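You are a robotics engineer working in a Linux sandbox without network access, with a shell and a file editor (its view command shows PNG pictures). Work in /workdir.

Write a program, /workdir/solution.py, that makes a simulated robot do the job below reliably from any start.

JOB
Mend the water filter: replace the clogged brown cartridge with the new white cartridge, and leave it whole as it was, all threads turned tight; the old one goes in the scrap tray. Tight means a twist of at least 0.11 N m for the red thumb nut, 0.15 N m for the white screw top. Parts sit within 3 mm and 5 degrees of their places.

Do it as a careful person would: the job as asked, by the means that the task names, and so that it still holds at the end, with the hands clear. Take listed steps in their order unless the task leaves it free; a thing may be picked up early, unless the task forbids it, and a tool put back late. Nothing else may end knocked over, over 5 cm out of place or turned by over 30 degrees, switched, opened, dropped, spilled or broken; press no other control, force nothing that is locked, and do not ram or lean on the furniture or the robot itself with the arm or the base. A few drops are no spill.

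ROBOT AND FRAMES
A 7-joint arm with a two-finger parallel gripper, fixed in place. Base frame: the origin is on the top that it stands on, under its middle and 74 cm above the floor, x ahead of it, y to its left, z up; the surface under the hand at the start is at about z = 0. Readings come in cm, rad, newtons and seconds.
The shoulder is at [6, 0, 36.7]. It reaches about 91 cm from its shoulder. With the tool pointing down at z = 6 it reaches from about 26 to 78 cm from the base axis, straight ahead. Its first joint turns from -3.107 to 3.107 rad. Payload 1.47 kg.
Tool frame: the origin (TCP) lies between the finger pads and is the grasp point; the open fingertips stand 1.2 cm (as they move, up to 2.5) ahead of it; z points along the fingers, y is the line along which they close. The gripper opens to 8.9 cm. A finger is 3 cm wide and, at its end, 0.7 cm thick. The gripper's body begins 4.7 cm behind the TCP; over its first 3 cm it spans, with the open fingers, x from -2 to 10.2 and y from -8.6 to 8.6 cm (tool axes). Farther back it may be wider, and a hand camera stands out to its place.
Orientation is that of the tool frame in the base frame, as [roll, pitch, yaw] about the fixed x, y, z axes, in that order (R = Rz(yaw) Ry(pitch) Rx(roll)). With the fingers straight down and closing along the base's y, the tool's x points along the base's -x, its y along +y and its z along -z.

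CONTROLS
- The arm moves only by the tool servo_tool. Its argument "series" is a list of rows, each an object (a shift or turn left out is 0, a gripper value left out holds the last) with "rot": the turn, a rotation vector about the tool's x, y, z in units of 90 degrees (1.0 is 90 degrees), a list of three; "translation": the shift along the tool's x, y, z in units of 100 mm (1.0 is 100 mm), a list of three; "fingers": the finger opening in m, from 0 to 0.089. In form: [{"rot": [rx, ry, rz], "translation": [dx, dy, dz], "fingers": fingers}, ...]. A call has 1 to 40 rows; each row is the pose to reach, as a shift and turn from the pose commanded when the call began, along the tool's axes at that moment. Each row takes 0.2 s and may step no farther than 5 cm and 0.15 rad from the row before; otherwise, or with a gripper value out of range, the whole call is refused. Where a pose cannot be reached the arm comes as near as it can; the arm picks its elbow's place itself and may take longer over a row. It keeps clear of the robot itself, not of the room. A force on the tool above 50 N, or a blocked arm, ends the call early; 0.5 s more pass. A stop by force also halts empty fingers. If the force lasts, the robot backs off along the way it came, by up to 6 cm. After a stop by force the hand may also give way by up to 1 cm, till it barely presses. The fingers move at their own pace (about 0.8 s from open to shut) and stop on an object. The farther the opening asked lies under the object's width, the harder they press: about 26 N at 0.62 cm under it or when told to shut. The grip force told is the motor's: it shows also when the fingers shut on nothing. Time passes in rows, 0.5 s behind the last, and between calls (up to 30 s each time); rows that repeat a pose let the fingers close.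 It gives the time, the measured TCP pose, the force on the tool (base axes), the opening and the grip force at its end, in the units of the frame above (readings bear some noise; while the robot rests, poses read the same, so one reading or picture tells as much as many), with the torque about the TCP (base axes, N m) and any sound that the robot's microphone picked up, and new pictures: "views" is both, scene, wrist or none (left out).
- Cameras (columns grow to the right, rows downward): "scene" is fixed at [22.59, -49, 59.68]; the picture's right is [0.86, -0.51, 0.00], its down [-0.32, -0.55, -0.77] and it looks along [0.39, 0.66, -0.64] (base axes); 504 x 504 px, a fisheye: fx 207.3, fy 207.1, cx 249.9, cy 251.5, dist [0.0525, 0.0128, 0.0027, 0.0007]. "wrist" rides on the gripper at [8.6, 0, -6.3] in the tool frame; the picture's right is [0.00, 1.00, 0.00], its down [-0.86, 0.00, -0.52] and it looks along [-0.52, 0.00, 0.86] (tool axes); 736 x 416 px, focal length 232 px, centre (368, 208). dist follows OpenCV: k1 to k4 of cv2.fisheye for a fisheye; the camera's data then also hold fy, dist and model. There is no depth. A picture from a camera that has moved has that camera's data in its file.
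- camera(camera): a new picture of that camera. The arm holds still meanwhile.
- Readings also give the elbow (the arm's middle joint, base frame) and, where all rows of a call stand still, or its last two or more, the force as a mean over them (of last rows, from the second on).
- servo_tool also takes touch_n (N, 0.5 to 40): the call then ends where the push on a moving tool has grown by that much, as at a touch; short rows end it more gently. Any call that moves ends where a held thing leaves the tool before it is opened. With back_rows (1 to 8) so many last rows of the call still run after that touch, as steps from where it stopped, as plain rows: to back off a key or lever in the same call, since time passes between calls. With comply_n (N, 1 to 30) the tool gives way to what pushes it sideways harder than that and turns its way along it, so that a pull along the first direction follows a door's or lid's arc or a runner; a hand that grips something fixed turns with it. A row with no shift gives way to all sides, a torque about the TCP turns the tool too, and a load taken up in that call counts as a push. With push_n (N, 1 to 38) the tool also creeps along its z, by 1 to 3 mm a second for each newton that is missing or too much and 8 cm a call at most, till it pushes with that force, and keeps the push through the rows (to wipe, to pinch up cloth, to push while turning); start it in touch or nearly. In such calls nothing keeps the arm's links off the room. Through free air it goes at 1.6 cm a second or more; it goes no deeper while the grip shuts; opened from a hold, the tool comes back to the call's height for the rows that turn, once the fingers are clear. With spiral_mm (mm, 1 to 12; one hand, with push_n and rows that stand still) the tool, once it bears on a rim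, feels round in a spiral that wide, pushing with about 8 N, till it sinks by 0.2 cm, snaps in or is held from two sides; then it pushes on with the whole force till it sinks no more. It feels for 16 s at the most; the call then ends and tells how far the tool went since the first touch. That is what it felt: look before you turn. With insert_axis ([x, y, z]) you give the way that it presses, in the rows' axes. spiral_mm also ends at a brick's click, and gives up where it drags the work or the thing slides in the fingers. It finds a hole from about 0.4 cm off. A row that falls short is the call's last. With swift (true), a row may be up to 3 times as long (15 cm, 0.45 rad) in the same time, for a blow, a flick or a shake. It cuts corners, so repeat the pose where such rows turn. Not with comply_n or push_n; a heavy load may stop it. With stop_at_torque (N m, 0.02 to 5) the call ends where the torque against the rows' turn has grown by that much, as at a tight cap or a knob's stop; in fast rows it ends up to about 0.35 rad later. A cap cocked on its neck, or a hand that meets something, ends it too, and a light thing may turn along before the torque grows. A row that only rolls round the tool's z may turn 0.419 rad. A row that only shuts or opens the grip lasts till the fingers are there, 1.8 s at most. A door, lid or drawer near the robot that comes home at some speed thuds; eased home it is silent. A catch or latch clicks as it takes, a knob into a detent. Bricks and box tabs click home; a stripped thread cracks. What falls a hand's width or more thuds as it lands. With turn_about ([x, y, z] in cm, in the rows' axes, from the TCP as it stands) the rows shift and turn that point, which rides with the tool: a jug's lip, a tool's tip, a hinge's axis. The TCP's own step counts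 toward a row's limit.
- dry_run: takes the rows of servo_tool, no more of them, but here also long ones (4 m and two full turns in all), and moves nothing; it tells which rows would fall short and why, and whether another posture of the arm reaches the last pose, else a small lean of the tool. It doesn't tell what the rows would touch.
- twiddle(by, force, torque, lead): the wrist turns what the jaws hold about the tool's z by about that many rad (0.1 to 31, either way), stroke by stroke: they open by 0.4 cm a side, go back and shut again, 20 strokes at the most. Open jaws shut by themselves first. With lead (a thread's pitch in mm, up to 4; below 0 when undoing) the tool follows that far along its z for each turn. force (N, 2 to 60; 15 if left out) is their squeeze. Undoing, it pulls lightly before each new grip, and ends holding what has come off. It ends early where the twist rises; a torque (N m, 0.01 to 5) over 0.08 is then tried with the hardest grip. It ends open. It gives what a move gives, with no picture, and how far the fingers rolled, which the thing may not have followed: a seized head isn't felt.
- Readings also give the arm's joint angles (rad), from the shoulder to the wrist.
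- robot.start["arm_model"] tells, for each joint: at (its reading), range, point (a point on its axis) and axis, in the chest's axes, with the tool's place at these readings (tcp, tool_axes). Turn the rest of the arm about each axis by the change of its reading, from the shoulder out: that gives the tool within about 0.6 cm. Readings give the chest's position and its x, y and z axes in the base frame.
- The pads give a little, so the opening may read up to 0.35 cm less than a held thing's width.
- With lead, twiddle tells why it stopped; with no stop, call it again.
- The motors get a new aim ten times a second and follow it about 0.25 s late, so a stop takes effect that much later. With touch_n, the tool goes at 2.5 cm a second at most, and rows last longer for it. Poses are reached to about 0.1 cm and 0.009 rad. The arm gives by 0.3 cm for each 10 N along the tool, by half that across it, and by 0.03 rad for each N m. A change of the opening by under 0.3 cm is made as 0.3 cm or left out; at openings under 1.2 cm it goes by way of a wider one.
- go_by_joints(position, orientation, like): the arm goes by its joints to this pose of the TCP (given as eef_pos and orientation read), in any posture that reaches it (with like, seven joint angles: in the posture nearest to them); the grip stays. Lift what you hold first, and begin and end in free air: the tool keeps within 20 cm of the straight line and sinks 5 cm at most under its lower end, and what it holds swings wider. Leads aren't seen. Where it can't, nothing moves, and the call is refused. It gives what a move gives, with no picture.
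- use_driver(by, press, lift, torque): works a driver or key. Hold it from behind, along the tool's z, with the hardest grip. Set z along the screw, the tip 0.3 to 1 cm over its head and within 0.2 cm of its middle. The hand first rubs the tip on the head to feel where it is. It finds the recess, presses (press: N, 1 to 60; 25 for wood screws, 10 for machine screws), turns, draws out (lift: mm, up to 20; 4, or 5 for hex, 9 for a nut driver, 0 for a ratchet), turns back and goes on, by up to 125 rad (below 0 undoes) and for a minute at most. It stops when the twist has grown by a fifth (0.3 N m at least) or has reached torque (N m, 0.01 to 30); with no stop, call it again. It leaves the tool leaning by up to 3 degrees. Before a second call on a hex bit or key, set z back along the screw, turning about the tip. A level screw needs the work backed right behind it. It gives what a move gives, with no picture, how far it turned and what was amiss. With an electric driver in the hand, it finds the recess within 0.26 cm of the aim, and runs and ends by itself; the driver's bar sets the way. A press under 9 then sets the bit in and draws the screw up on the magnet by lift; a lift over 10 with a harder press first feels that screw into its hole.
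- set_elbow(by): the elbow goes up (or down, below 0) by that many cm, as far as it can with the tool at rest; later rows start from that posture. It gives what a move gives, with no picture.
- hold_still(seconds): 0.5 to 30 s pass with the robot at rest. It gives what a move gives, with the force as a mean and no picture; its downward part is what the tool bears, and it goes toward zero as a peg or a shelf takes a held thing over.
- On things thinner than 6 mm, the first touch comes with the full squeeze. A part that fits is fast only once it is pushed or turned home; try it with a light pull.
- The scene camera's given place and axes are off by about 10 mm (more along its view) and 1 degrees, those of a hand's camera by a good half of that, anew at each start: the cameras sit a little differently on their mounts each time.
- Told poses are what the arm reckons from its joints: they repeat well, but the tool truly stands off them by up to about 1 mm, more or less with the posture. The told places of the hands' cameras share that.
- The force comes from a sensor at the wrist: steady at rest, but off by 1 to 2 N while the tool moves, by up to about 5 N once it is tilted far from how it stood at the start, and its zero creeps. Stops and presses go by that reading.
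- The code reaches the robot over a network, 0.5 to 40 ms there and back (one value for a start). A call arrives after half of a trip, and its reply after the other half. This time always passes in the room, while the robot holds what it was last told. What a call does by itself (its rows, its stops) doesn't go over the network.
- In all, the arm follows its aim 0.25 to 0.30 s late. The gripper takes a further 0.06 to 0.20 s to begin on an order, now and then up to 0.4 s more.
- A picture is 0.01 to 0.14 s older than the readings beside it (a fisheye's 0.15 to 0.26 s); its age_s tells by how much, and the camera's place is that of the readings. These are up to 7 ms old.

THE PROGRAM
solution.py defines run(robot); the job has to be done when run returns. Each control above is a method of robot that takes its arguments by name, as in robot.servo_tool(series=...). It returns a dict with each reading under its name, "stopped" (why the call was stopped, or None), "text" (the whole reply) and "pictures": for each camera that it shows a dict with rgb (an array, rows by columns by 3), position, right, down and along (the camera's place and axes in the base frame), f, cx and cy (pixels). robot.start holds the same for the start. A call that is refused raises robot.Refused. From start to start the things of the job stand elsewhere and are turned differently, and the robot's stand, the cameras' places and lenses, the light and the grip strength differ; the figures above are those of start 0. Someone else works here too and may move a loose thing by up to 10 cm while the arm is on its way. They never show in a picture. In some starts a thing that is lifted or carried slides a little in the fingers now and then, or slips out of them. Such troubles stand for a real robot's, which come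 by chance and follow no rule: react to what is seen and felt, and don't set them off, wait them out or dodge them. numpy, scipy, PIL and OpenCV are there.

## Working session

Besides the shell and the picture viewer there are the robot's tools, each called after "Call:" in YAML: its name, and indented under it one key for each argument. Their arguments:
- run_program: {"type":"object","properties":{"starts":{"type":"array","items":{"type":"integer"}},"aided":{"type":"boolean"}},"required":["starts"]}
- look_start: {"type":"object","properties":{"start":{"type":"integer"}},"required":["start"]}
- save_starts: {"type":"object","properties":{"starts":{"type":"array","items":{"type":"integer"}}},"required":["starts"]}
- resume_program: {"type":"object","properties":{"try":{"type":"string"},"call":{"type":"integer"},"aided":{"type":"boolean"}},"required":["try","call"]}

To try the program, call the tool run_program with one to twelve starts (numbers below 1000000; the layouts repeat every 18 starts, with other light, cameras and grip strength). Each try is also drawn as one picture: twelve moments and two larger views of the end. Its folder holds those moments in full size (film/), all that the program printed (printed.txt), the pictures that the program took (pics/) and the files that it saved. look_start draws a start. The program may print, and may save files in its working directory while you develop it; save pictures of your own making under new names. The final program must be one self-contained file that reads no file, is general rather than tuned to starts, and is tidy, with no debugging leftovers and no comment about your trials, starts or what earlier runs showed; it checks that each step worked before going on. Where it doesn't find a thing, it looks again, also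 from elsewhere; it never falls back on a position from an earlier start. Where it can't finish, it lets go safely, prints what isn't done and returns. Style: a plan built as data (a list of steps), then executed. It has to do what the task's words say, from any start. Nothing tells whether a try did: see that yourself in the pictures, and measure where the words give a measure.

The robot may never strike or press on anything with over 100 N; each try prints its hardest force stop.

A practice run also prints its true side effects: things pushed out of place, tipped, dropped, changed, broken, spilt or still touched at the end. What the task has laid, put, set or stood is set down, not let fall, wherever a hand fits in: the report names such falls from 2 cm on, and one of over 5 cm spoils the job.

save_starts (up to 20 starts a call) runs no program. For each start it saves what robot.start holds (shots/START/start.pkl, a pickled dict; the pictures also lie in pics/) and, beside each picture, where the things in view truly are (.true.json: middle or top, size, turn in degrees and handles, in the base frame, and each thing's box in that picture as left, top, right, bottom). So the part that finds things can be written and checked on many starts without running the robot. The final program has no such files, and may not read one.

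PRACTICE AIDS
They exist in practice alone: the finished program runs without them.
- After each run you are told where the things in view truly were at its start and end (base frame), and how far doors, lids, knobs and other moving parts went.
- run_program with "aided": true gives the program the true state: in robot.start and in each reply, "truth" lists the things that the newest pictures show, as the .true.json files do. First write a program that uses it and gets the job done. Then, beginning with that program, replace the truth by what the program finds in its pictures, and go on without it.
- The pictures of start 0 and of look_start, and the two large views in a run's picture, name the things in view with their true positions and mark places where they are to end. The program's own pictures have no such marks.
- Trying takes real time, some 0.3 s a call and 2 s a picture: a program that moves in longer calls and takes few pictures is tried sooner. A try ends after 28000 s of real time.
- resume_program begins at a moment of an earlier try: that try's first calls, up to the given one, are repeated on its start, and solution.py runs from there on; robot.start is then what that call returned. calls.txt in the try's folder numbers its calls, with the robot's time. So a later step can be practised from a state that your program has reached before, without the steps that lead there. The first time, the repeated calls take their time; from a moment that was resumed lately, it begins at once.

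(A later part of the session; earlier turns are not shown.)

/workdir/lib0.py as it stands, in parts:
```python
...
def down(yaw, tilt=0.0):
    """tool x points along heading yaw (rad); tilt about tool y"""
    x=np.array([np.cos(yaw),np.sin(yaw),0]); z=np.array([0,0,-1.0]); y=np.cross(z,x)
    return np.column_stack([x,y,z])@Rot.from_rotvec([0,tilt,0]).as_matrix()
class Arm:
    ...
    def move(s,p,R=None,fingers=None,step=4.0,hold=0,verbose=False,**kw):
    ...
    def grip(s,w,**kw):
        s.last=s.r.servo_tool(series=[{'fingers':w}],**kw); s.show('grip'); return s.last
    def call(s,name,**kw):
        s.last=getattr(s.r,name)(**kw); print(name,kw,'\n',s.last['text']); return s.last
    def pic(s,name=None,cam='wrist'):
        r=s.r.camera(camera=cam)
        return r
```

View /workdir/v/a.png

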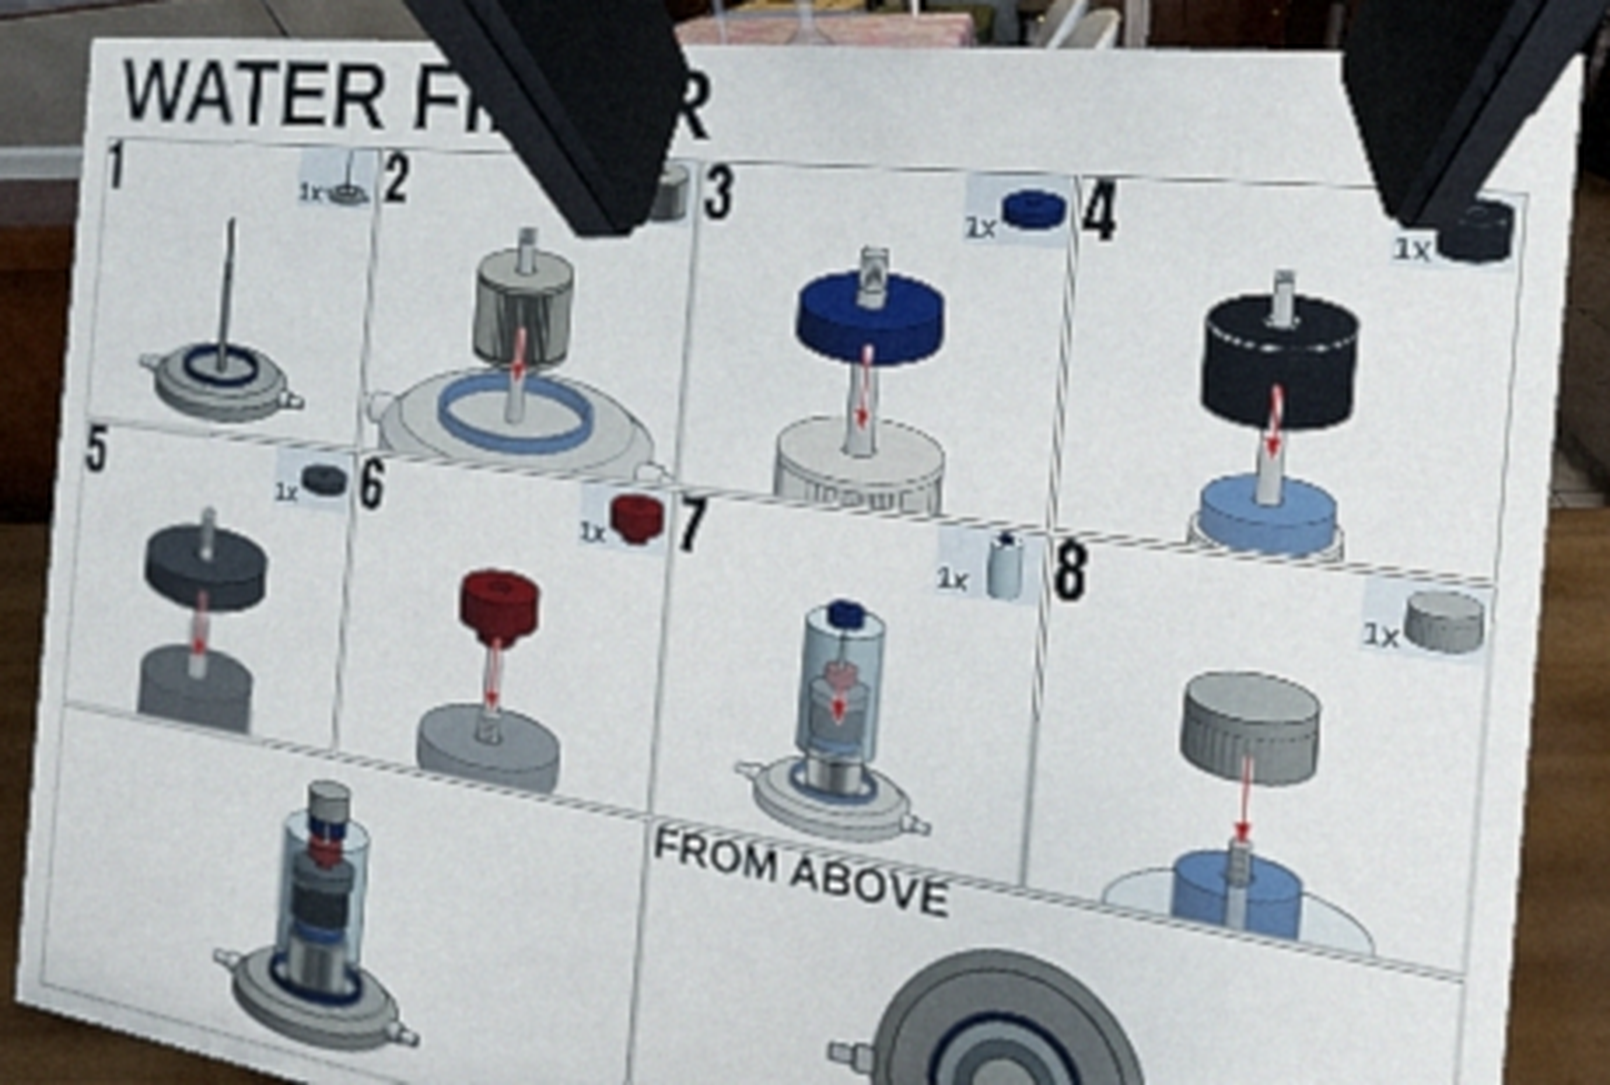

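View /workdir/v/b.png

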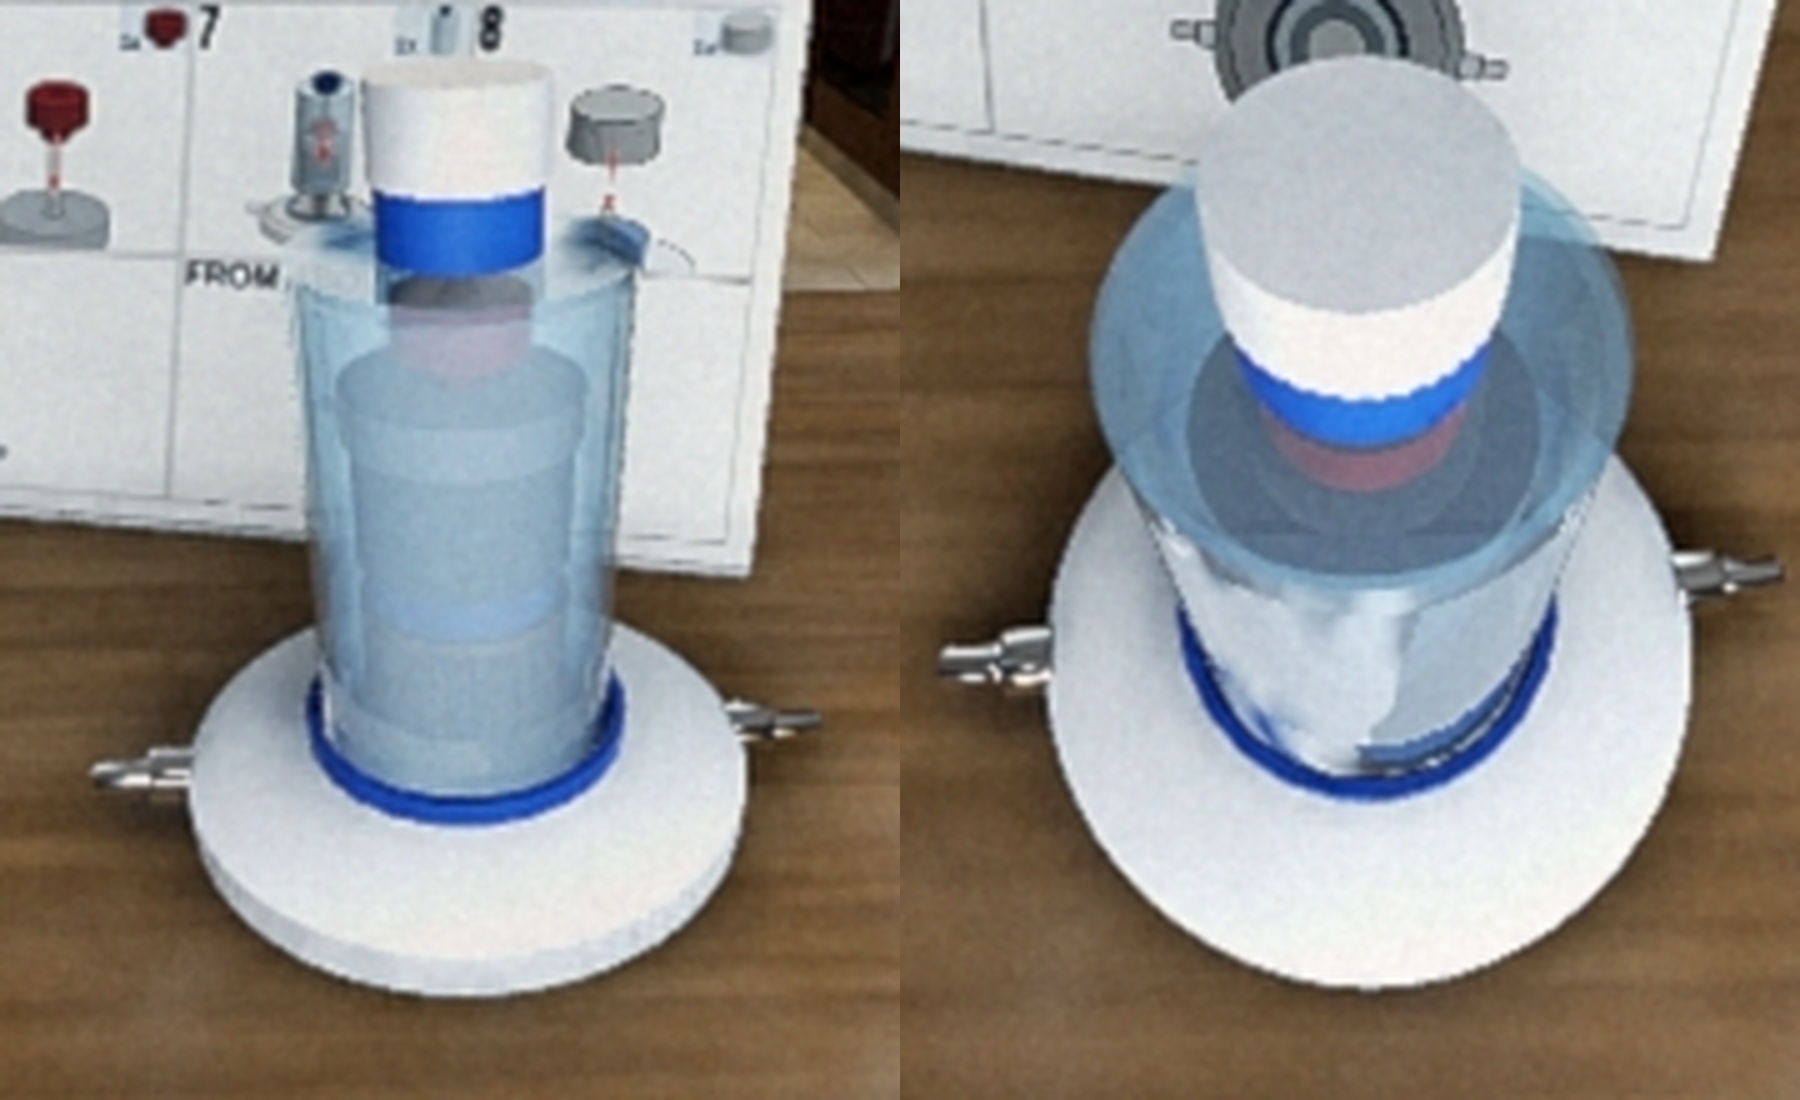

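```bash
cd /workdir; cat > e2.py <<'EOF'
def tr(r,names):
    for t in r.get('truth',[]):
        if any(n in t['name'] for n in names): print('   TRUE',t['name'],t.get('centre'),t.get('yaw'),t.get('tilt'),t.get('foot_top_z'))
def run(robot):
    a=Arm(robot)
    T={t['name']:t for t in robot.start['truth']}
    c=np.array(T['water filter base']['centre'])
    R=down(np.pi)
    P=[8,-40,0]
    a.move([P[0],P[1],6],R); a.call('hold_still',seconds=1); a.move([P[0],P[1],6],R); a.move([P[0],P[1],6],R)
    for w in (0.089,0.072,0.05,0.03):
        a.grip(w)
        a.move([P[0],P[1],3.2],R)
        a.move([P[0],P[1],0.5],R,touch_n=3,step=0.2,verbose=True)
        a.move([P[0],P[1],4],R)
    a.grip(0.06)
    a.move([P[0],P[1],25],R)
    a.move([c[0],c[1],25],R)
    a.move([c[0],c[1],18.1],R)
    a.move([c[0],c[1],18.1],R)
    a.pic()
    a.grip(0.03); a.call('hold_still',seconds=0.5)
    tr(a.pic(),['top','base'])
    for i in range(4):
        a.call('twiddle',by=-6.28,force=30,lead=-1.5,torque=0.5)
        tr(a.pic(),['top','base'])
EOF
cat lib0.py e2.py > solution.py
```

```text
(no output)
```

Call:
run_program:
  starts: [0]
  aided: true

```text
start 0: the program ran to its end; ended at 169 s after 37 calls; force stops 0; side effects: filter knob is still touched; picture: runs/003_start0/film.png
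truly, at the start (base frame, cm): water filter base middle [25.7, -40.6, 8.3], turned -84.0 degrees; new white cartridge middle [22.5, -14.0, 2.8], turned -95.0 degrees; blue spacer middle [25.7, -40.6, 6.7], turned -84.0 degrees; carbon block middle [25.7, -40.6, 8.8], turned -84.0 degrees; pressure plate middle [25.7, -40.6, 10.8], turned -84.0 degrees; filter cover middle [25.7, -40.6, 8.9], turned -84.0 degrees; red thumb nut middle [25.7, -40.6, 12.3], turned -84.0 degrees; white screw top middle [25.7, -40.6, 16.4], turned -84.0 degrees; clogged brown cartridge middle [25.7, -40.6, 4.2], turned -84.0 degrees; filter scrap top [25.1, -65.1, 0.4], turned -119.0 degrees; scrap tray middle [25.1, -65.1, 1.5], turned -119.0 degrees; cartridge board middle [23.4, -14.8, 0.4], turned -90.0 degrees
truly, at the end (base frame, cm): water filter base middle [25.7, -40.6, 8.3], turned -84.0 degrees; new white cartridge middle [22.5, -14.0, 2.8], turned -95.0 degrees; carbon block middle [25.7, -40.6, 8.8], turned -84.0 degrees; pressure plate middle [25.7, -40.6, 10.8], turned -84.0 degrees; filter cover middle [25.7, -40.6, 8.9], turned -84.0 degrees; red thumb nut middle [25.7, -40.6, 12.3], turned -84.0 degrees; white screw top middle [25.7, -40.5, 17.3], turned -77.0 degrees; clogged brown cartridge middle [25.7, -40.6, 4.2], turned -84.0 degrees; filter scrap top [25.1, -65.1, 0.4], turned -119.0 degrees; water filter leaflet middle [49.3, -31.3, 13.3], turned -101.0 degrees; scrap tray middle [25.1, -65.1, 1.5], turned -119.0 degrees; cartridge board middle [23.4, -14.8, 0.4], turned -90.0 degrees
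e_s: 58.9
eef_pos: [25.75, -40.59, 18.21]
orientation: [3.129, -0.002, -0.002]
contact_force: [0.4, 0.3, 0.2]
mean force: [0.45, 0.33, 0.11]
ft_torque: [-0.06, 0.06, 0.0]
gripper_width: 5.35
gripper_force: 0.1
joint angles: [-1.656, 0.187, 0.539, 2.307, -0.162, 0.668, -0.997]
elbow: [7.81, -10.1, 64.6]
chest position: [0.01, 0.0, 36.7]
chest axes: [[1.0, 0.0, 0.0], [0.0, 1.0, 0.0], [0.0, 0.0, 1.0]]
fingers rolled: -6.283
strokes: 3
   TRUE water filter base [25.7, -40.6, 8.3] -84.0 0 [0.0, 16.6]
   TRUE white screw top [25.7, -40.6, 16.5] -83.0 0 [15.6, 17.4]
twiddle {'by': -6.28, 'force': 30, 'lead': -1.5, 'torque': 0.5} 
 time_s: 96.2
eef_pos: [25.72, -40.59, 18.26]
orientation: [3.128, -0.005, -0.005]
contact_force: [0.5, 0.0, 0.2]
mean force: [0.61, -0.04, 0.02]
ft_torque: [0.0, 0.07, 0.0]
gripper_width: 5.35
gripper_force: 0.0
joint angles: [-1.651, 0.183, 0.532, 2.311, -0.154, 0.663, -0.998]
elbow: [7.89, -10.0, 64.7]
chest position: [0.01, 0.0, 36.7]
chest axes: [[1.0, 0.0, 0.0], [0.0, 1.0, 0.0], [0.0, 0.0, 1.0]]
fingers rolled: -6.283
strokes: 4
   TRUE water filter base [25.7, -40.6, 8.3] -84.0 0 [0.0, 16.6]
   TRUE white screw top [25.7, -40.6, 16.6] -82.0 0 [15.7, 17.5]
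twiddle {'by': -6.28, 'force': 30, 'lead': -1.5, 'torque': 0.5} 
 time_s: 133.8
eef_pos: [25.77, -40.58, 18.41]
orientation: [3.13, -0.011, -0.009]
contact_force: [0.3, 0.1, 0.2]
mean force: [0.23, -0.09, 0.19]
ft_torque: [-0.02, 0.04, -0.01]
gripper_width: 5.33
gripper_force: 0.0
joint angles: [-1.672, 0.182, 0.555, 2.309, -0.148, 0.667, -1.002]
elbow: [7.8, -9.91, 64.71]
chest position: [0.01, 0.0, 36.7]
chest axes: [[1.0, 0.0, 0.0], [0.0, 1.0, 0.0], [0.0, 0.0, 1.0]]
fingers rolled: -6.283
strokes: 4
   TRUE water filter base [25.7, -40.6, 8.3] -84.0 0 [0.0, 16.6]
   TRUE white screw top [25.7, -40.6, 16.7] -78.0 0 [15.8, 17.6]
twiddle {'by': -6.28, 'force': 30, 'lead': -1.5, 'torque': 0.5} 
 time_s: 169.0
eef_pos: [25.65, -40.53, 19.02]
orientation: [3.117, -0.016, -0.007]
contact_force: [0.4, 0.4, -0.1]
ft_torque: [-0.07, 0.05, 0.0]
gripper_width: 3.48
gripper_force: 25.8
joint angles: [-1.686, 0.155, 0.565, 2.323, -0.129, 0.661, -1.019]
elbow: [7.79, -9.21, 64.99]
chest position: [0.01, 0.0, 36.7]
chest axes: [[1.0, 0.0, 0.0], [0.0, 1.0, 0.0], [0.0, 0.0, 1.0]]
fingers rolled: -6.283
strokes: 4
stopped: it has come off its thread and is still held
   TRUE water filter base [25.7, -40.6, 8.3] -84.0 0 [0.0, 16.6]
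   TRUE white screw top [25.7, -40.5, 17.3] -77.0 1 [16.4, 18.2]
```

```bash
cd /workdir; grep -E "^(move|grip|stopped|hold|eef|orient)" runs/003_start0/printed.txt | cut -c1-190 | head -70
```

```text
move t 2.0 p [8.0, -40.0, 5.95] o [3.141, 0.0, -3.142] F [-0.1, 0.0, 0.1] T [0.0, -0.02, 0.0] w 8.88 0.0 q [-1.627, 0.396, 0.086, 2.485, -0.124, 0.262, 1.714] stop None
hold_still {'seconds': 1} 
eef_pos: [7.98, -40.0, 6.0]
orientation: [-3.14, 0.002, -3.142]
gripper_width: 8.88
gripper_force: 0.1
move t 4.3 p [8.06, -40.04, 6.01] o [-3.14, 0.002, -3.142] F [-0.1, 0.0, 0.0] T [0.0, -0.02, 0.0] w 8.88 0.1 q [-1.627, 0.396, 0.086, 2.485, -0.124, 0.262, 1.714] stop None
move t 5.1 p [7.94, -40.0, 5.98] o [3.14, -0.007, 3.14] F [0.1, 0.0, -0.1] T [0.0, 0.01, 0.0] w 8.88 0.2 q [-1.614, 0.396, 0.073, 2.482, -0.133, 0.269, 1.724] stop None
grip t 5.8 p [7.98, -40.0, 5.98] o [3.14, -0.007, -3.141] F [0.0, -0.1, -0.1] T [0.02, 0.0, 0.0] w 8.88 0.0 q [-1.614, 0.396, 0.075, 2.482, -0.133, 0.269, 1.724] stop None
move t 6.6 p [7.95, -40.0, 3.25] o [-3.14, 0.001, 3.141] F [-0.1, -0.2, 0.2] T [0.04, -0.02, -0.01] w 8.88 0.1 q [-1.6, 0.49, 0.054, 2.464, -0.133, 0.188, 1.721] stop None
move t 9.6 p [8.02, -39.99, 1.28] o [-3.138, 0.001, 3.141] F [0.1, -0.2, 0.4] T [-0.01, 0.01, 0.0] w 8.88 0.2 q [-1.581, 0.559, 0.037, 2.443, -0.133, 0.138, 1.723] stop stopped in row 12: th
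eef_pos: [8.02, -39.99, 1.28]
orientation: [-3.138, 0.001, 3.141]
gripper_width: 8.88
gripper_force: 0.2
stopped in row 12: the force on the tool changed by as much as was asked; the commanded pose now lies on the row's line, as far along as the tool got
move t 10.4 p [7.97, -40.0, 4.01] o [3.139, 0.005, 3.14] F [-0.3, 0.0, 0.5] T [-0.01, -0.05, 0.0] w 8.88 0.1 q [-1.609, 0.464, 0.065, 2.466, -0.108, 0.216, 1.698] stop None
grip t 11.6 p [8.03, -39.95, 4.02] o [3.139, 0.005, 3.14] F [-0.2, -0.1, 0.1] T [0.01, -0.03, 0.0] w 7.2 0.0 q [-1.607, 0.463, 0.065, 2.468, -0.108, 0.216, 1.7] stop None
move t 12.3 p [8.02, -40.07, 3.18] o [3.14, -0.005, -3.14] F [0.1, 0.0, -0.2] T [0.01, 0.0, 0.0] w 7.2 0.0 q [-1.576, 0.494, 0.037, 2.457, -0.122, 0.195, 1.716] stop None
move t 14.7 p [8.0, -40.01, 1.88] o [3.14, -0.005, -3.14] F [-0.4, 0.1, 1.2] T [0.02, -0.05, 0.0] w 7.2 0.0 q [-1.567, 0.538, 0.028, 2.445, -0.119, 0.161, 1.714] stop stopped in row 9: the f
eef_pos: [8.0, -40.01, 1.88]
orientation: [3.14, -0.005, -3.14]
gripper_width: 7.2
gripper_force: 0.0
stopped in row 9: the force on the tool changed by as much as was asked; the commanded pose now lies on the row's line, as far along as the tool got
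move t 15.5 p [7.97, -39.9, 3.98] o [-3.138, 0.002, -3.14] F [-0.2, -0.2, -0.1] T [0.03, -0.03, -0.01] w 7.2 0.1 q [-1.592, 0.463, 0.051, 2.475, -0.101, 0.204, 1.691] stop None
grip t 16.6 p [7.95, -39.95, 3.99] o [-3.138, 0.002, -3.14] F [0.0, -0.2, -0.1] T [0.03, 0.0, 0.0] w 5.0 0.1 q [-1.592, 0.463, 0.051, 2.473, -0.101, 0.204, 1.691] stop None
move t 17.4 p [8.04, -40.09, 3.17] o [3.138, 0.007, -3.14] F [0.1, 0.0, 0.4] T [-0.01, 0.02, 0.0] w 5.0 0.0 q [-1.595, 0.494, 0.054, 2.456, -0.096, 0.197, 1.686] stop None
move t 19.3 p [7.97, -40.1, 2.33] o [3.138, 0.007, -3.14] F [-0.1, 0.3, 1.0] T [-0.01, 0.02, -0.01] w 5.0 0.1 q [-1.588, 0.524, 0.045, 2.447, -0.094, 0.176, 1.684] stop stopped in row 7: the
eef_pos: [7.97, -40.1, 2.33]
orientation: [3.138, 0.007, -3.14]
gripper_width: 5.0
gripper_force: 0.1
stopped in row 7: the force on the tool changed by as much as was asked; the commanded pose now lies on the row's line, as far along as the tool got
move t 20.1 p [8.02, -39.87, 3.96] o [-3.141, -0.005, -3.14] F [0.2, -0.2, 0.0] T [0.03, 0.03, 0.0] w 5.0 0.0 q [-1.564, 0.463, 0.031, 2.473, -0.094, 0.208, 1.695] stop None
grip t 21.2 p [8.01, -39.9, 3.99] o [-3.141, -0.005, 3.135] F [0.0, 0.0, 0.2] T [-0.01, 0.0, 0.0] w 3.0 0.1 q [-1.562, 0.463, 0.03, 2.473, -0.091, 0.209, 1.7] stop None
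move t 22.0 p [8.06, -40.1, 3.29] o [-3.142, -0.005, -3.14] F [0.1, 0.0, 0.2] T [0.0, 0.02, 0.01] w 3.0 0.0 q [-1.559, 0.489, 0.026, 2.459, -0.093, 0.194, 1.695] stop None
move t 23.6 p [8.01, -40.02, 2.53] o [-3.142, -0.005, -3.14] F [0.3, 0.1, 0.8] T [0.01, 0.01, 0.0] w 3.0 0.2 q [-1.555, 0.515, 0.021, 2.454, -0.091, 0.175, 1.693] stop stopped in row 6: the 
eef_pos: [8.01, -40.02, 2.53]
orientation: [-3.142, -0.005, -3.14]
gripper_width: 3.0
gripper_force: 0.2
stopped in row 6: the force on the tool changed by as much as was asked; the commanded pose now lies on the row's line, as far along as the tool got
move t 24.4 p [8.0, -39.9, 4.05] o [-3.136, 0.002, -3.142] F [0.1, -0.4, 0.1] T [0.04, 0.01, 0.0] w 3.0 0.2 q [-1.576, 0.459, 0.038, 2.478, -0.077, 0.201, 1.676] stop None
grip t 25.6 p [8.02, -39.91, 4.01] o [-3.136, 0.002, -3.142] F [0.1, 0.2, 0.0] T [-0.03, 0.01, 0.0] w 6.0 0.0 q [-1.574, 0.461, 0.038, 2.477, -0.077, 0.201, 1.676] stop None
move t 27.5 p [7.92, -40.08, 25.07] o [3.138, 0.004, -3.14] F [0.2, 0.3, -0.1] T [-0.04, 0.03, -0.01] w 6.0 0.1 q [-1.56, -0.12, 0.037, 2.407, 0.01, 0.859, 1.607] stop None
move t 29.1 p [25.72, -40.63, 24.93] o [-3.14, -0.004, -3.141] F [0.2, 0.0, -0.1] T [0.0, 0.03, 0.0] w 6.0 0.1 q [-1.332, 0.04, 0.215, 2.232, -0.016, 0.871, 2.035] stop None
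move t 30.1 p [25.74, -40.58, 18.08] o [3.14, 0.002, 3.142] F [0.3, 0.2, 0.2] T [-0.02, 0.05, 0.01] w 6.0 0.1 q [-1.436, 0.18, 0.318, 2.297, -0.084, 0.677, 2.084] stop None
move t 30.8 p [25.68, -40.68, 18.08] o [-3.141, 0.004, 3.142] F [0.4, 0.2, -0.1] T [-0.03, 0.06, 0.0] w 6.0 0.0 q [-1.436, 0.18, 0.316, 2.297, -0.084, 0.675, 2.082] stop None
grip t 32.6 p [25.66, -40.6, 18.09] o [3.138, 0.002, 3.142] F [0.1, 0.5, 0.9] T [0.17, 0.11, -0.08] w 3.55 20.1 q [-1.436, 0.178, 0.316, 2.297, -0.082, 0.677, 2.08] stop None
hold_still {'seconds': 0.5} 
eef_pos: [25.66, -40.6, 18.09]
orientation: [3.138, 0.002, 3.142]
gripper_width: 3.55
gripper_force: 19.6
eef_pos: [25.75, -40.59, 18.21]
orientation: [3.129, -0.002, -0.002]
gripper_width: 5.35
gripper_force: 0.1
eef_pos: [25.72, -40.59, 18.26]
orientation: [3.128, -0.005, -0.005]
gripper_width: 5.35
gripper_force: 0.0
eef_pos: [25.77, -40.58, 18.41]
orientation: [3.13, -0.011, -0.009]
gripper_width: 5.33
gripper_force: 0.0
eef_pos: [25.65, -40.53, 19.02]
orientation: [3.117, -0.016, -0.007]
gripper_width: 3.48
```

```bash
cd /workdir; cat > lib0.py <<'EOF'
import numpy as np
from scipy.spatial.transform import Rotation as Rot
from PIL import Image
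np.set_printoptions(precision=3,suppress=True,linewidth=200)
def Rof(r): return Rot.from_euler('xyz', r['orientation']).as_matrix()
def down(yaw, lean=0.0):
    """tool x points along heading yaw (rad); hand leans toward +x by lean"""
    x=np.array([np.cos(yaw),np.sin(yaw),0]); z=np.array([0,0,-1.0]); y=np.cross(z,x)
    return np.column_stack([x,y,z])@Rot.from_rotvec([0,-lean,0]).as_matrix()
def tip(w): return 1.27+np.sqrt(5.5**2-(3.5465-(8.89-w)/2)**2)-4.204
def tr(r,names):
    for t in r.get('truth',[]):
        if any(n in t['name'] for n in names): print('   TRUE',t['name'],t.get('centre'),t.get('yaw'),t.get('tilt'),t.get('foot_top_z'))
class Arm:
    def __init__(s,robot):
        s.r=robot; s.last=robot.start; s.sync()
    def sync(s): s.cp,s.cR=s.p,s.R
    @property
    def p(s): return np.array(s.last['eef_pos'])
    @property
    def R(s): return Rof(s.last)
    def show(s,tag):
        l=s.last
        extra=[x for x in l['text'].split('\n') if x.split(':')[0] not in ('time_s','eef_pos','orientation','contact_force','ft_torque','gripper_width','gripper_force','joint angles','elbow','chest position','chest axes')]
        print(tag,'t',l['time_s'],'p',l['eef_pos'],'err',s.p-s.cp,Rot.from_matrix(s.R@s.cR.T).as_rotvec(),'F',l['contact_force'],'T',l['ft_torque'],'w',l['gripper_width'],l['gripper_force'],'q',l['joint angles'],*extra)
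    def move(s,p=None,R=None,fingers=None,step=4.0,hold=0,tag='move',**kw):
        p0,R0=s.cp,s.cR
        R=R0 if R is None else R
        p=p0 if p is None else np.array(p,float)
        d=R0.T@(p-p0); rv=Rot.from_matrix(R0.T@R).as_rotvec()
        n=int(max(1,np.ceil(np.linalg.norm(d)/step),np.ceil(np.linalg.norm(rv)/0.14)))
        rows=[{'translation':list(d*k/n/10),'rot':list(rv*k/n/(np.pi/2))} for k in range(1,n+1)]
        rows+= [dict(rows[-1]) for _ in range(hold)]
        if fingers is not None:
            for r in rows: r['fingers']=fingers
        s.last=s.r.servo_tool(series=rows,**kw)
        s.cp,s.cR=p,R
        s.show(tag)
        if s.last['stopped'] or 'push_n' in kw or 'comply_n' in kw:
            if 'touch_n' in kw:
                u=(p-p0)/np.linalg.norm(p-p0); s.cp=p0+u*((s.p-p0)@u)
            else: s.sync()
        return s.last
    def by(s,d,**kw): return s.move(s.cp+np.array(d),**kw)
    def jump(s,p,R=None,like=None):
        R=s.cR if R is None else R
        s.last=s.r.go_by_joints(position=[float(x) for x in p],orientation=list(Rot.from_matrix(R).as_euler('xyz')),like=s.last['joint angles'] if like is None else like)
        s.cp,s.cR=np.array(p,float),R; s.show('jump')
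    def grip(s,w,**kw):
        s.last=s.r.servo_tool(series=[{'fingers':w/100}],**kw); s.show('grip'); return s.last
    def call(s,name,**kw):
        s.last=getattr(s.r,name)(**kw); s.show(name)
        if name=='twiddle': s.sync()
        return s.last
    def pic(s,names=(),cam='wrist'):
        r=s.r.camera(camera=cam); tr(r,names)
        return r
EOF
cat > e3.py <<'EOF'
def run(robot):
    a=Arm(robot)
    c=np.array([25.7,-40.6])
    R=down(0)
    a.by([0,0,3],step=1); a.pic(['top'])
    a.jump([c[0],c[1],24],R); a.pic(['top'])
    a.call('hold_still',seconds=1)
    R=down(-np.pi/2)
    P=[8,-62]
    a.move([P[0],P[1],24],R)
    a.move([P[0],P[1],4],R); a.pic(['top'])
    a.move([P[0],P[1],1.5],R,touch_n=2,step=0.2)
    a.grip(6); a.pic(['top'])
    a.move([P[0],P[1],24],R)
    a.grip(8.9)
    R=down(np.pi)
    a.move([c[0],c[1],24],down(-np.pi*0.9)); a.jump([c[0],c[1],24],R); a.pic(['cover'])
    a.move([c[0],c[1],13.2],R);a.pic(['cover'])
    a.grip(6.9); a.call('hold_still',seconds=0.5)
    a.by([0,0,1],step=0.3); a.call('hold_still',seconds=0.5); a.pic(['cover','base'])
    a.by([0,0,15],step=1.5); a.call('hold_still',seconds=0.5); a.pic(['cover','base'])
    P=[-2,-52]
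    a.move([P[0],P[1],a.cp[2]],R)
    a.move([P[0],P[1],12],R)
    a.move([P[0],P[1],10],R,touch_n=2,step=0.2)
    a.grip(8.9); a.pic(['cover'])
    a.move([P[0],P[1],24],R);a.pic(['cover'])
    a.move([c[0],c[1],24],R); a.pic()
    a.move([c[0],c[1],19],R,fingers=0.055); a.pic()
    a.move([c[0],c[1],14.2],R); a.pic()
    a.grip(2.5)
    for i in range(10):
        r=a.call('twiddle',by=-6.28,force=30,lead=-1.0,torque=0.5)
        a.pic(['nut','base'])
        if 'come off' in r['text']: break
EOF
cat lib0.py e3.py > solution.py
```

```text
(no output)
```

Call:
resume_program:
  try: "003_start0"
  call: 37
  aided: true

```text
start 0: the program ran to its end; ended at 418 s after 52 calls; force stops 0; side effects: filter nut is still touched; picture: runs/004_start0/film.png
truly, at the start (base frame, cm): water filter base middle [25.7, -40.6, 8.3], turned -84.0 degrees; new white cartridge middle [22.5, -14.0, 2.8], turned -95.0 degrees; blue spacer middle [25.7, -40.6, 6.7], turned -84.0 degrees; carbon block middle [25.7, -40.6, 8.8], turned -84.0 degrees; pressure plate middle [25.7, -40.6, 10.8], turned -84.0 degrees; filter cover middle [25.7, -40.6, 8.9], turned -84.0 degrees; red thumb nut middle [25.7, -40.6, 12.3], turned -84.0 degrees; white screw top middle [25.7, -40.6, 16.4], turned -84.0 degrees; clogged brown cartridge middle [25.7, -40.6, 4.2], turned -84.0 degrees; filter scrap top [25.1, -65.1, 0.4], turned -119.0 degrees; scrap tray middle [25.1, -65.1, 1.5], turned -119.0 degrees; cartridge board middle [23.4, -14.8, 0.4], turned -90.0 degrees
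truly, at the end (base frame, cm): water filter base middle [25.7, -40.6, 8.3], turned -84.0 degrees; new white cartridge middle [22.5, -14.0, 2.8], turned -95.0 degrees; blue spacer middle [25.7, -40.6, 6.7], turned -84.0 degrees; carbon block middle [25.7, -40.6, 8.8], turned -84.0 degrees; pressure plate middle [25.7, -40.6, 10.8], turned -84.0 degrees; filter cover middle [-2.0, -52.0, 6.7], turned -83.0 degrees; red thumb nut middle [25.6, -40.5, 13.6], turned -76.0 degrees; white screw top middle [8.0, -62.1, 0.9], turned -166.0 degrees; clogged brown cartridge middle [25.7, -40.6, 4.2], turned -84.0 degrees; filter scrap top [25.1, -65.1, 0.4], turned -119.0 degrees; water filter leaflet middle [49.3, -31.3, 13.3], turned -101.0 degrees; scrap tray middle [25.1, -65.1, 1.5], turned -119.0 degrees; cartridge board middle [23.4, -14.8, 0.4], turned -90.0 degrees
4, 0.05, -0.02] w 2.95 17.8 q [-1.131, 0.262, 0.012, 2.314, -0.007, 0.565, 2.026] mean force: [0.57, -0.54, 0.45] joints allow a turn about the tool's z of: [1.745, -5.76]
twiddle t 237.4 p [25.72, -40.61, 14.28] err [ 0.02 -0.01  0.08] [0.    0.006 3.138] F [0.8, -0.6, 0.1] T [0.07, 0.11, 0.0] w 4.45 0.0 q [-1.388, 0.267, 0.264, 2.316, -0.131, 0.569, -1.018] mean force: [0.75, -0.45, 0.04] fingers rolled: -6.283 strokes: 3
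   TRUE water filter base [25.7, -40.6, 8.3] -84.0 0 [0.0, 16.6]
   TRUE red thumb nut [25.7, -40.6, 12.5] -84.0 0 [11.5, 13.4]
twiddle t 273.9 p [25.73, -40.6, 14.42] err [0.01 0.01 0.14] [-0.001 -0.002 -0.003] F [0.6, 0.0, 0.2] T [-0.01, 0.09, 0.0] w 4.45 0.1 q [-1.393, 0.264, 0.269, 2.318, -0.131, 0.567, -1.014] mean force: [0.5, -0.19, 0.18] fingers rolled: -6.283 strokes: 4
   TRUE water filter base [25.7, -40.6, 8.3] -84.0 0 [0.0, 16.6]
   TRUE red thumb nut [25.7, -40.6, 12.6] -83.0 0 [11.6, 13.5]
twiddle t 310.5 p [25.7, -40.59, 14.54] err [-0.03  0.01  0.12] [-0.008 -0.007  0.002] F [0.7, -0.2, 0.2] T [0.02, 0.1, 0.0] w 4.45 0.0 q [-1.414, 0.258, 0.288, 2.327, -0.133, 0.557, -1.018] mean force: [0.38, -0.23, 0.2] fingers rolled: -6.283 strokes: 4
   TRUE water filter base [25.7, -40.6, 8.3] -84.0 0 [0.0, 16.6]
   TRUE red thumb nut [25.7, -40.6, 12.7] -83.0 0 [11.8, 13.7]
twiddle t 347.1 p [25.66, -40.58, 14.64] err [-0.04  0.01  0.1 ] [ 0.002 -0.     0.   ] F [0.7, 0.1, 0.3] T [-0.03, 0.1, 0.0] w 4.45 0.0 q [-1.421, 0.255, 0.293, 2.327, -0.133, 0.562, -1.019] mean force: [0.65, 0.13, 0.51] fingers rolled: -6.283 strokes: 4
   TRUE water filter base [25.7, -40.6, 8.3] -84.0 0 [0.0, 16.6]
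   TRUE red thumb nut [25.7, -40.6, 12.8] -81.0 0 [11.9, 13.8]
twiddle t 383.5 p [25.77, -40.58, 14.78] err [0.11 0.   0.14] [-0.005 -0.005 -0.   ] F [0.5, 0.1, 0.2] T [-0.03, 0.08, 0.0] w 4.4 0.0 q [-1.436, 0.251, 0.311, 2.33, -0.134, 0.555, -1.018] mean force: [0.36, 0.05, 0.35] fingers rolled: -6.283 strokes: 4
   TRUE water filter base [25.7, -40.6, 8.3] -84.0 0 [0.0, 16.6]
   TRUE red thumb nut [25.7, -40.6, 13.0] -78.0 0 [12.0, 13.9]
twiddle t 418.3 p [25.72, -40.54, 15.37] err [-0.05  0.04  0.59] [-0.016  0.     0.003] F [0.4, 0.0, 0.2] T [-0.02, 0.06, -0.01] w 2.88 25.4 q [-1.491, 0.232, 0.365, 2.344, -0.157, 0.552, -1.002] fingers rolled: -6.283 strokes: 4 stopped: it has come off its thread and is still held
   TRUE water filter base [25.7, -40.6, 8.3] -84.0 0 [0.0, 16.6]
   TRUE red thumb nut [25.6, -40.5, 13.6] -76.0 1 [12.6, 14.6]
```

```bash
cd /workdir; cut -c1-260 runs/004_start0/printed.txt | head -52; cat > sheet.py <<'EOF'
import sys,glob,numpy as np
from PIL import Image, ImageDraw
# usage: sheet.py run cols scale [crop l,t,r,b] [idx list]
run=sys.argv[1]; cols=int(sys.argv[2]); sc=float(sys.argv[3])
crop=tuple(map(int,sys.argv[4].split(','))) if len(sys.argv)>4 and sys.argv[4]!='-' else (0,0,736,416)
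f=sorted(glob.glob(f'runs/{run}/pics/*wrist.png'))
if len(sys.argv)>5:
    s=sys.argv[5]
    if ':' in s:
        a,b=s.split(':'); f=f[int(a) if a else None:int(b) if b else None]
    else:
        w=[int(x) for x in s.split(',')]; f=[x for x in f if int(x.split('/')[-1].split('_')[0]) in w]
ims=[]
for x in f:
    im=Image.open(x).convert('RGB').crop(crop); im=im.resize((int(im.width*sc),int(im.height*sc)),Image.LANCZOS)
    ImageDraw.Draw(im).text((3,3),x.split('/')[-1].split('_')[0],fill=(255,255,0)); ims.append(np.array(im))
while len(ims)%cols: ims.append(ims[0]*0)
Image.fromarray(np.vstack([np.hstack(ims[i:i+cols]) for i in range(0,len(ims),cols)])).save('v/a.png')
print(len(f))
EOF
ls runs/004_start0/pics | grep wrist.png | tr '\n' ' '; python3 sheet.py 004_start0 3 0.8 - -19:-4
```

```text
move t 170.4 p [25.72, -40.52, 22.06] err [ 0.07 -0.01  0.03] [-0.002 -0.001 -0.   ] F [0.2, 0.1, -0.2] T [-0.04, 0.03, 0.0] w 3.48 24.9 q [-1.688, 0.08, 0.572, 2.299, -0.059, 0.744, -1.068] joints allow a turn about the tool's z of: [4.014, -1.92]
   TRUE white screw top [25.7, -40.5, 20.4] -77.0 1 [19.4, 21.3]
jump t 171.4 p [25.71, -40.61, 23.98] err [ 0.01 -0.01 -0.02] [-0.001 -0.001  0.002] F [0.4, -0.1, -0.4] T [-0.01, 0.06, 0.0] w 3.48 25.4 q [-1.684, 0.065, 0.569, 2.246, -0.045, 0.843, -1.087]
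   TRUE white screw top [25.7, -40.6, 22.3] -76.0 1 [21.3, 23.2]
hold_still t 172.9 p [25.7, -40.59, 23.97] err [ 0.    0.01 -0.03] [-0.001 -0.001  0.002] F [0.5, -0.1, -0.3] T [0.0, 0.07, 0.0] w 3.48 25.6 q [-1.684, 0.063, 0.569, 2.246, -0.045, 0.841, -1.087] mean force: [0.43, 0.02, -0.31]
move t 176.0 p [8.05, -61.97, 23.99] err [ 0.05  0.03 -0.01] [-0.003  0.004  0.002] F [0.6, 0.0, 0.1] T [0.01, 0.06, -0.01] w 3.48 25.5 q [-1.639, 0.588, 0.134, 1.484, -0.091, 1.072, 0.086] joints allow a turn about the tool's z of: [3.316, -3.491]
move t 178.4 p [8.0, -62.01, 4.07] err [ 0.   -0.01  0.07] [-0.002  0.002 -0.   ] F [0.5, 0.1, 0.0] T [-0.02, 0.07, 0.01] w 3.48 25.3 q [-1.618, 0.929, 0.098, 1.522, -0.126, 0.695, 0.106] joints allow a turn about the tool's z of: [3.491, -3.665]
   TRUE white screw top [7.9, -62.0, 2.4] -166.0 1 [1.4, 3.3]
move t 180.9 p [8.0, -62.1, 2.65] err [ 0.   -0.1   1.15] [-0.002  0.002  0.002] F [0.4, 0.3, 1.0] T [-0.03, 0.07, 0.0] w 3.48 25.5 q [-1.613, 0.963, 0.093, 1.504, -0.124, 0.677, 0.106] joints allow a turn about the tool's z of: [3.491, -3.665] stopped in row 
grip t 182.9 p [7.98, -61.96, 2.54] err [-0.02  0.04 -0.11] [-0.002  0.002 -0.   ] F [0.2, -0.2, 0.2] T [0.02, 0.03, 0.0] w 6.0 0.1 q [-1.614, 0.962, 0.091, 1.511, -0.126, 0.672, 0.106] mean force: [0.46, 0.03, 0.34] joints allow a turn about the tool's z of: 
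   TRUE white screw top [8.0, -62.1, 0.9] -166.0 0 [0.0, 1.8]
move t 184.8 p [7.99, -61.96, 23.98] err [-0.01  0.04 -0.02] [-0.003  0.002  0.002] F [0.5, 0.0, 0.3] T [-0.03, 0.07, 0.0] w 6.0 0.0 q [-1.634, 0.588, 0.127, 1.484, -0.082, 1.072, 0.08] joints allow a turn about the tool's z of: [3.316, -3.491]
grip t 186.0 p [7.99, -61.98, 23.9] err [-0.01  0.02 -0.1 ] [-0.003  0.002  0.002] F [0.6, 0.2, -0.1] T [-0.05, 0.08, 0.0] w 8.88 0.1 q [-1.634, 0.59, 0.126, 1.485, -0.082, 1.068, 0.08] mean force: [0.46, 0.15, -0.06] joints allow a turn about the tool's z of:
move t 188.4 p [25.65, -40.51, 23.86] err [-0.05  0.09 -0.14] [-0.002  0.007 -0.004] F [0.5, 0.0, 0.2] T [-0.01, 0.07, 0.01] w 8.88 0.0 q [-1.204, 0.054, 0.089, 2.25, -0.016, 0.84, 1.724] joints allow a turn about the tool's z of: [1.222, -4.712]
jump t 189.5 p [25.69, -40.59, 23.99] err [-0.01  0.01 -0.01] [ 0.004  0.003 -0.006] F [0.8, -0.4, 0.4] T [0.04, 0.11, 0.0] w 8.88 0.0 q [-1.187, 0.056, 0.068, 2.241, -0.007, 0.848, 2.033]
   TRUE filter cover [25.7, -40.6, 8.9] -84.0 0 [2.2, 15.5]
move t 190.7 p [25.68, -40.53, 13.2] err [-0.02  0.07  0.  ] [ 0.006  0.003 -0.004] F [0.9, 0.2, -0.3] T [-0.05, 0.13, 0.0] w 8.88 0.0 q [-1.159, 0.288, 0.038, 2.314, -0.024, 0.546, 2.044] joints allow a turn about the tool's z of: [1.745, -5.76]
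   TRUE filter cover [25.7, -40.6, 8.9] -84.0 0 [2.2, 15.5]
grip t 191.7 p [25.69, -40.59, 13.15] err [-0.01  0.01 -0.05] [ 0.002 -0.004 -0.004] F [0.7, 0.3, 0.3] T [-0.01, 0.09, 0.0] w 7.15 17.8 q [-1.162, 0.288, 0.042, 2.318, -0.016, 0.536, 2.035] mean force: [0.51, 0.05, 0.22] joints allow a turn about the tool's z 
hold_still t 192.8 p [25.69, -40.6, 13.15] err [-0.01  0.   -0.05] [ 0.002 -0.004 -0.004] F [0.8, 0.2, 0.3] T [-0.02, 0.08, 0.01] w 7.15 17.6 q [-1.162, 0.288, 0.042, 2.318, -0.016, 0.536, 2.035] mean force: [0.63, 0.27, 0.3]
move t 194.1 p [25.71, -40.6, 14.21] err [0.01 0.   0.01] [ 0.002 -0.004 -0.004] F [0.4, 0.0, -0.8] T [-0.02, 0.06, 0.0] w 7.15 18.1 q [-1.161, 0.26, 0.04, 2.316, -0.012, 0.565, 2.033] joints allow a turn about the tool's z of: [1.047, -5.76]
hold_still t 195.2 p [25.71, -40.61, 14.2] err [ 0.01 -0.01  0.  ] [ 0.002 -0.004 -0.004] F [0.4, 0.0, -1.0] T [-0.01, 0.06, 0.0] w 7.15 18.2 q [-1.161, 0.262, 0.04, 2.316, -0.012, 0.564, 2.033] mean force: [0.44, -0.06, -0.86]
   TRUE water filter base [25.7, -40.6, 8.3] -84.0 0 [0.0, 16.6]
   TRUE filter cover [25.7, -40.6, 9.9] -84.0 0 [3.2, 16.6]
move t 197.8 p [25.64, -40.61, 29.27] err [-0.06 -0.01  0.07] [-0.001 -0.004 -0.004] F [0.5, 0.2, -1.2] T [-0.04, 0.07, 0.0] w 7.15 18.1 q [-1.133, -0.024, 0.01, 2.171, 0.005, 0.993, 2.019] joints allow a turn about the tool's z of: [1.047, -5.061]
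hold_still t 198.8 p [25.69, -40.62, 29.2] err [-0.01 -0.02  0.  ] [ 0.002 -0.004 -0.004] F [0.3, 0.0, -1.1] T [-0.02, 0.05, -0.01] w 7.15 18.4 q [-1.133, -0.023, 0.012, 2.171, 0.005, 0.991, 2.021] mean force: [0.35, -0.11, -1.04]
   TRUE water filter base [25.7, -40.6, 8.3] -84.0 0 [0.0, 16.6]
   TRUE filter cover [25.7, -40.6, 24.9] -84.0 0 [18.2, 31.6]
move t 201.0 p [-2.03, -51.98, 29.17] err [-0.03  0.02 -0.03] [0.001 0.    0.004] F [0.4, -0.5, -0.7] T [0.04, 0.05, 0.0] w 7.15 17.4 q [-1.518, 0.222, -0.222, 1.874, 0.056, 1.051, 1.375] joints allow a turn about the tool's z of: [1.745, -4.538]
move t 202.6 p [-2.06, -52.03, 12.05] err [-0.06 -0.03  0.05] [-0.002 -0.     0.002] F [0.8, -0.3, -0.5] T [0.03, 0.11, 0.0] w 7.15 17.5 q [-1.555, 0.508, -0.175, 2.014, 0.145, 0.63, 1.316] joints allow a turn about the tool's z of: [2.269, -5.061]
move t 204.6 p [-2.05, -52.03, 10.96] err [-0.05 -0.03  0.96] [0.001 0.    0.002] F [0.5, -0.5, 0.4] T [0.03, 0.09, 0.0] w 7.15 18.3 q [-1.555, 0.532, -0.173, 2.011, 0.154, 0.609, 1.309] joints allow a turn about the tool's z of: [2.269, -5.061] stopped in row
grip t 205.8 p [-2.05, -52.02, 10.95] err [-0.05 -0.02 -0.01] [0.001 0.    0.002] F [0.8, -0.2, 0.3] T [0.02, 0.11, 0.0] w 8.88 0.1 q [-1.555, 0.532, -0.173, 2.011, 0.154, 0.609, 1.309] mean force: [0.67, -0.23, 0.28] joints allow a turn about the tool's z of:
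   TRUE filter cover [-2.0, -52.0, 6.7] -83.0 0 [0.0, 13.3]
move t 207.2 p [-1.98, -51.92, 23.97] err [ 0.02  0.08 -0.03] [0.001 0.    0.002] F [0.8, -0.3, 0.1] T [0.03, 0.11, 0.0] w 8.88 0.1 q [-1.492, 0.286, -0.248, 1.95, 0.087, 0.916, 1.354] joints allow a turn about the tool's z of: [1.745, -4.538]
   TRUE filter cover [-2.0, -52.0, 6.7] -83.0 0 [0.0, 13.3]
move t 209.4 p [25.7, -40.54, 23.97] err [ 0.    0.06 -0.03] [0.001 0.002 0.002] F [0.6, 0.0, 0.2] T [-0.01, 0.08, 0.01] w 8.88 0.1 q [-1.066, 0.052, -0.052, 2.248, 0.002, 0.843, 2.019] joints allow a turn about the tool's z of: [1.047, -5.061]
move t 210.4 p [25.73, -40.61, 19.05] err [ 0.03 -0.01  0.05] [0.001 0.    0.002] F [1.0, -0.3, 0.6] T [0.0, 0.14, 0.0] w 5.47 0.0 q [-1.059, 0.148, -0.059, 2.292, 0.014, 0.702, 2.011] joints allow a turn about the tool's z of: [1.047, -5.236]
move t 211.4 p [25.74, -40.59, 14.21] err [0.04 0.01 0.01] [0.001 0.    0.002] F [0.6, -0.2, 0.1] T [0.01, 0.09, 0.0] w 5.47 0.0 q [-1.131, 0.262, 0.012, 2.314, -0.007, 0.567, 2.026] joints allow a turn about the tool's z of: [1.745, -5.76]
grip t 212.9 p [25.72, -40.62, 14.2] err [ 0.02 -0.02  0.  ] [0.001 0.    0.002] F [0.6, -0.7, 0.2] T [-0.04, 0.05, -0.02] w 2.95 17.8 q [-1.131, 0.262, 0.012, 2.314, -0.007, 0.565, 2.026] mean force: [0.57, -0.54, 0.45] joints allow a turn about the tool's z 
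twiddle t 237.4 p [25.72, -40.61, 14.28] err [ 0.02 -0.01  0.08] [0.    0.006 3.138] F [0.8, -0.6, 0.1] T [0.07, 0.11, 0.0] w 4.45 0.0 q [-1.388, 0.267, 0.264, 2.316, -0.131, 0.569, -1.018] mean force: [0.75, -0.45, 0.04] fingers rolled: -6.283 strokes: 3
   TRUE water filter base [25.7, -40.6, 8.3] -84.0 0 [0.0, 16.6]
   TRUE red thumb nut [25.7, -40.6, 12.5] -84.0 0 [11.5, 13.4]
twiddle t 273.9 p [25.73, -40.6, 14.42] err [0.01 0.01 0.14] [-0.001 -0.002 -0.003] F [0.6, 0.0, 0.2] T [-0.01, 0.09, 0.0] w 4.45 0.1 q [-1.393, 0.264, 0.269, 2.318, -0.131, 0.567, -1.014] mean force: [0.5, -0.19, 0.18] fingers rolled: -6.283 strokes: 4
   TRUE water filter base [25.7, -40.6, 8.3] -84.0 0 [0.0, 16.6]
   TRUE red thumb nut [25.7, -40.6, 12.6] -83.0 0 [11.6, 13.5]
twiddle t 310.5 p [25.7, -40.59, 14.54] err [-0.03  0.01  0.12] [-0.008 -0.007  0.002] F [0.7, -0.2, 0.2] T [0.02, 0.1, 0.0] w 4.45 0.0 q [-1.414, 0.258, 0.288, 2.327, -0.133, 0.557, -1.018] mean force: [0.38, -0.23, 0.2] fingers rolled: -6.283 strokes: 4
   TRUE water filter base [25.7, -40.6, 8.3] -84.0 0 [0.0, 16.6]
   TRUE red thumb nut [25.7, -40.6, 12.7] -83.0 0 [11.8, 13.7]
twiddle t 347.1 p [25.66, -40.58, 14.64] err [-0.04  0.01  0.1 ] [ 0.002 -0.     0.   ] F [0.7, 0.1, 0.3] T [-0.03, 0.1, 0.0] w 4.45 0.0 q [-1.421, 0.255, 0.293, 2.327, -0.133, 0.562, -1.019] mean force: [0.65, 0.13, 0.51] fingers rolled: -6.283 strokes: 4
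   TRUE water filter base [25.7, -40.6, 8.3] -84.0 0 [0.0, 16.6]
   TRUE red thumb nut [25.7, -40.6, 12.8] -81.0 0 [11.9, 13.8]
twiddle t 383.5 p [25.77, -40.58, 14.78] err [0.11 0.   0.14] [-0.005 -0.005 -0.   ] F [0.5, 0.1, 0.2] T [-0.03, 0.08, 0.0] w 4.4 0.0 q [-1.436, 0.251, 0.311, 2.33, -0.134, 0.555, -1.018] mean force: [0.36, 0.05, 0.35] fingers rolled: -6.283 strokes: 4
048_wrist.png 050_wrist.png 052_wrist.png 057_wrist.png 060_wrist.png 066_wrist.png 068_wrist.png 073_wrist.png 077_wrist.png 082_wrist.png 084_wrist.png 087_wrist.png 089_wrist.png 091_wrist.png 095_wrist.png 098_wrist.png 101_wrist.png 104_wrist.png 107_wrist.png 110_wrist.png 15
```

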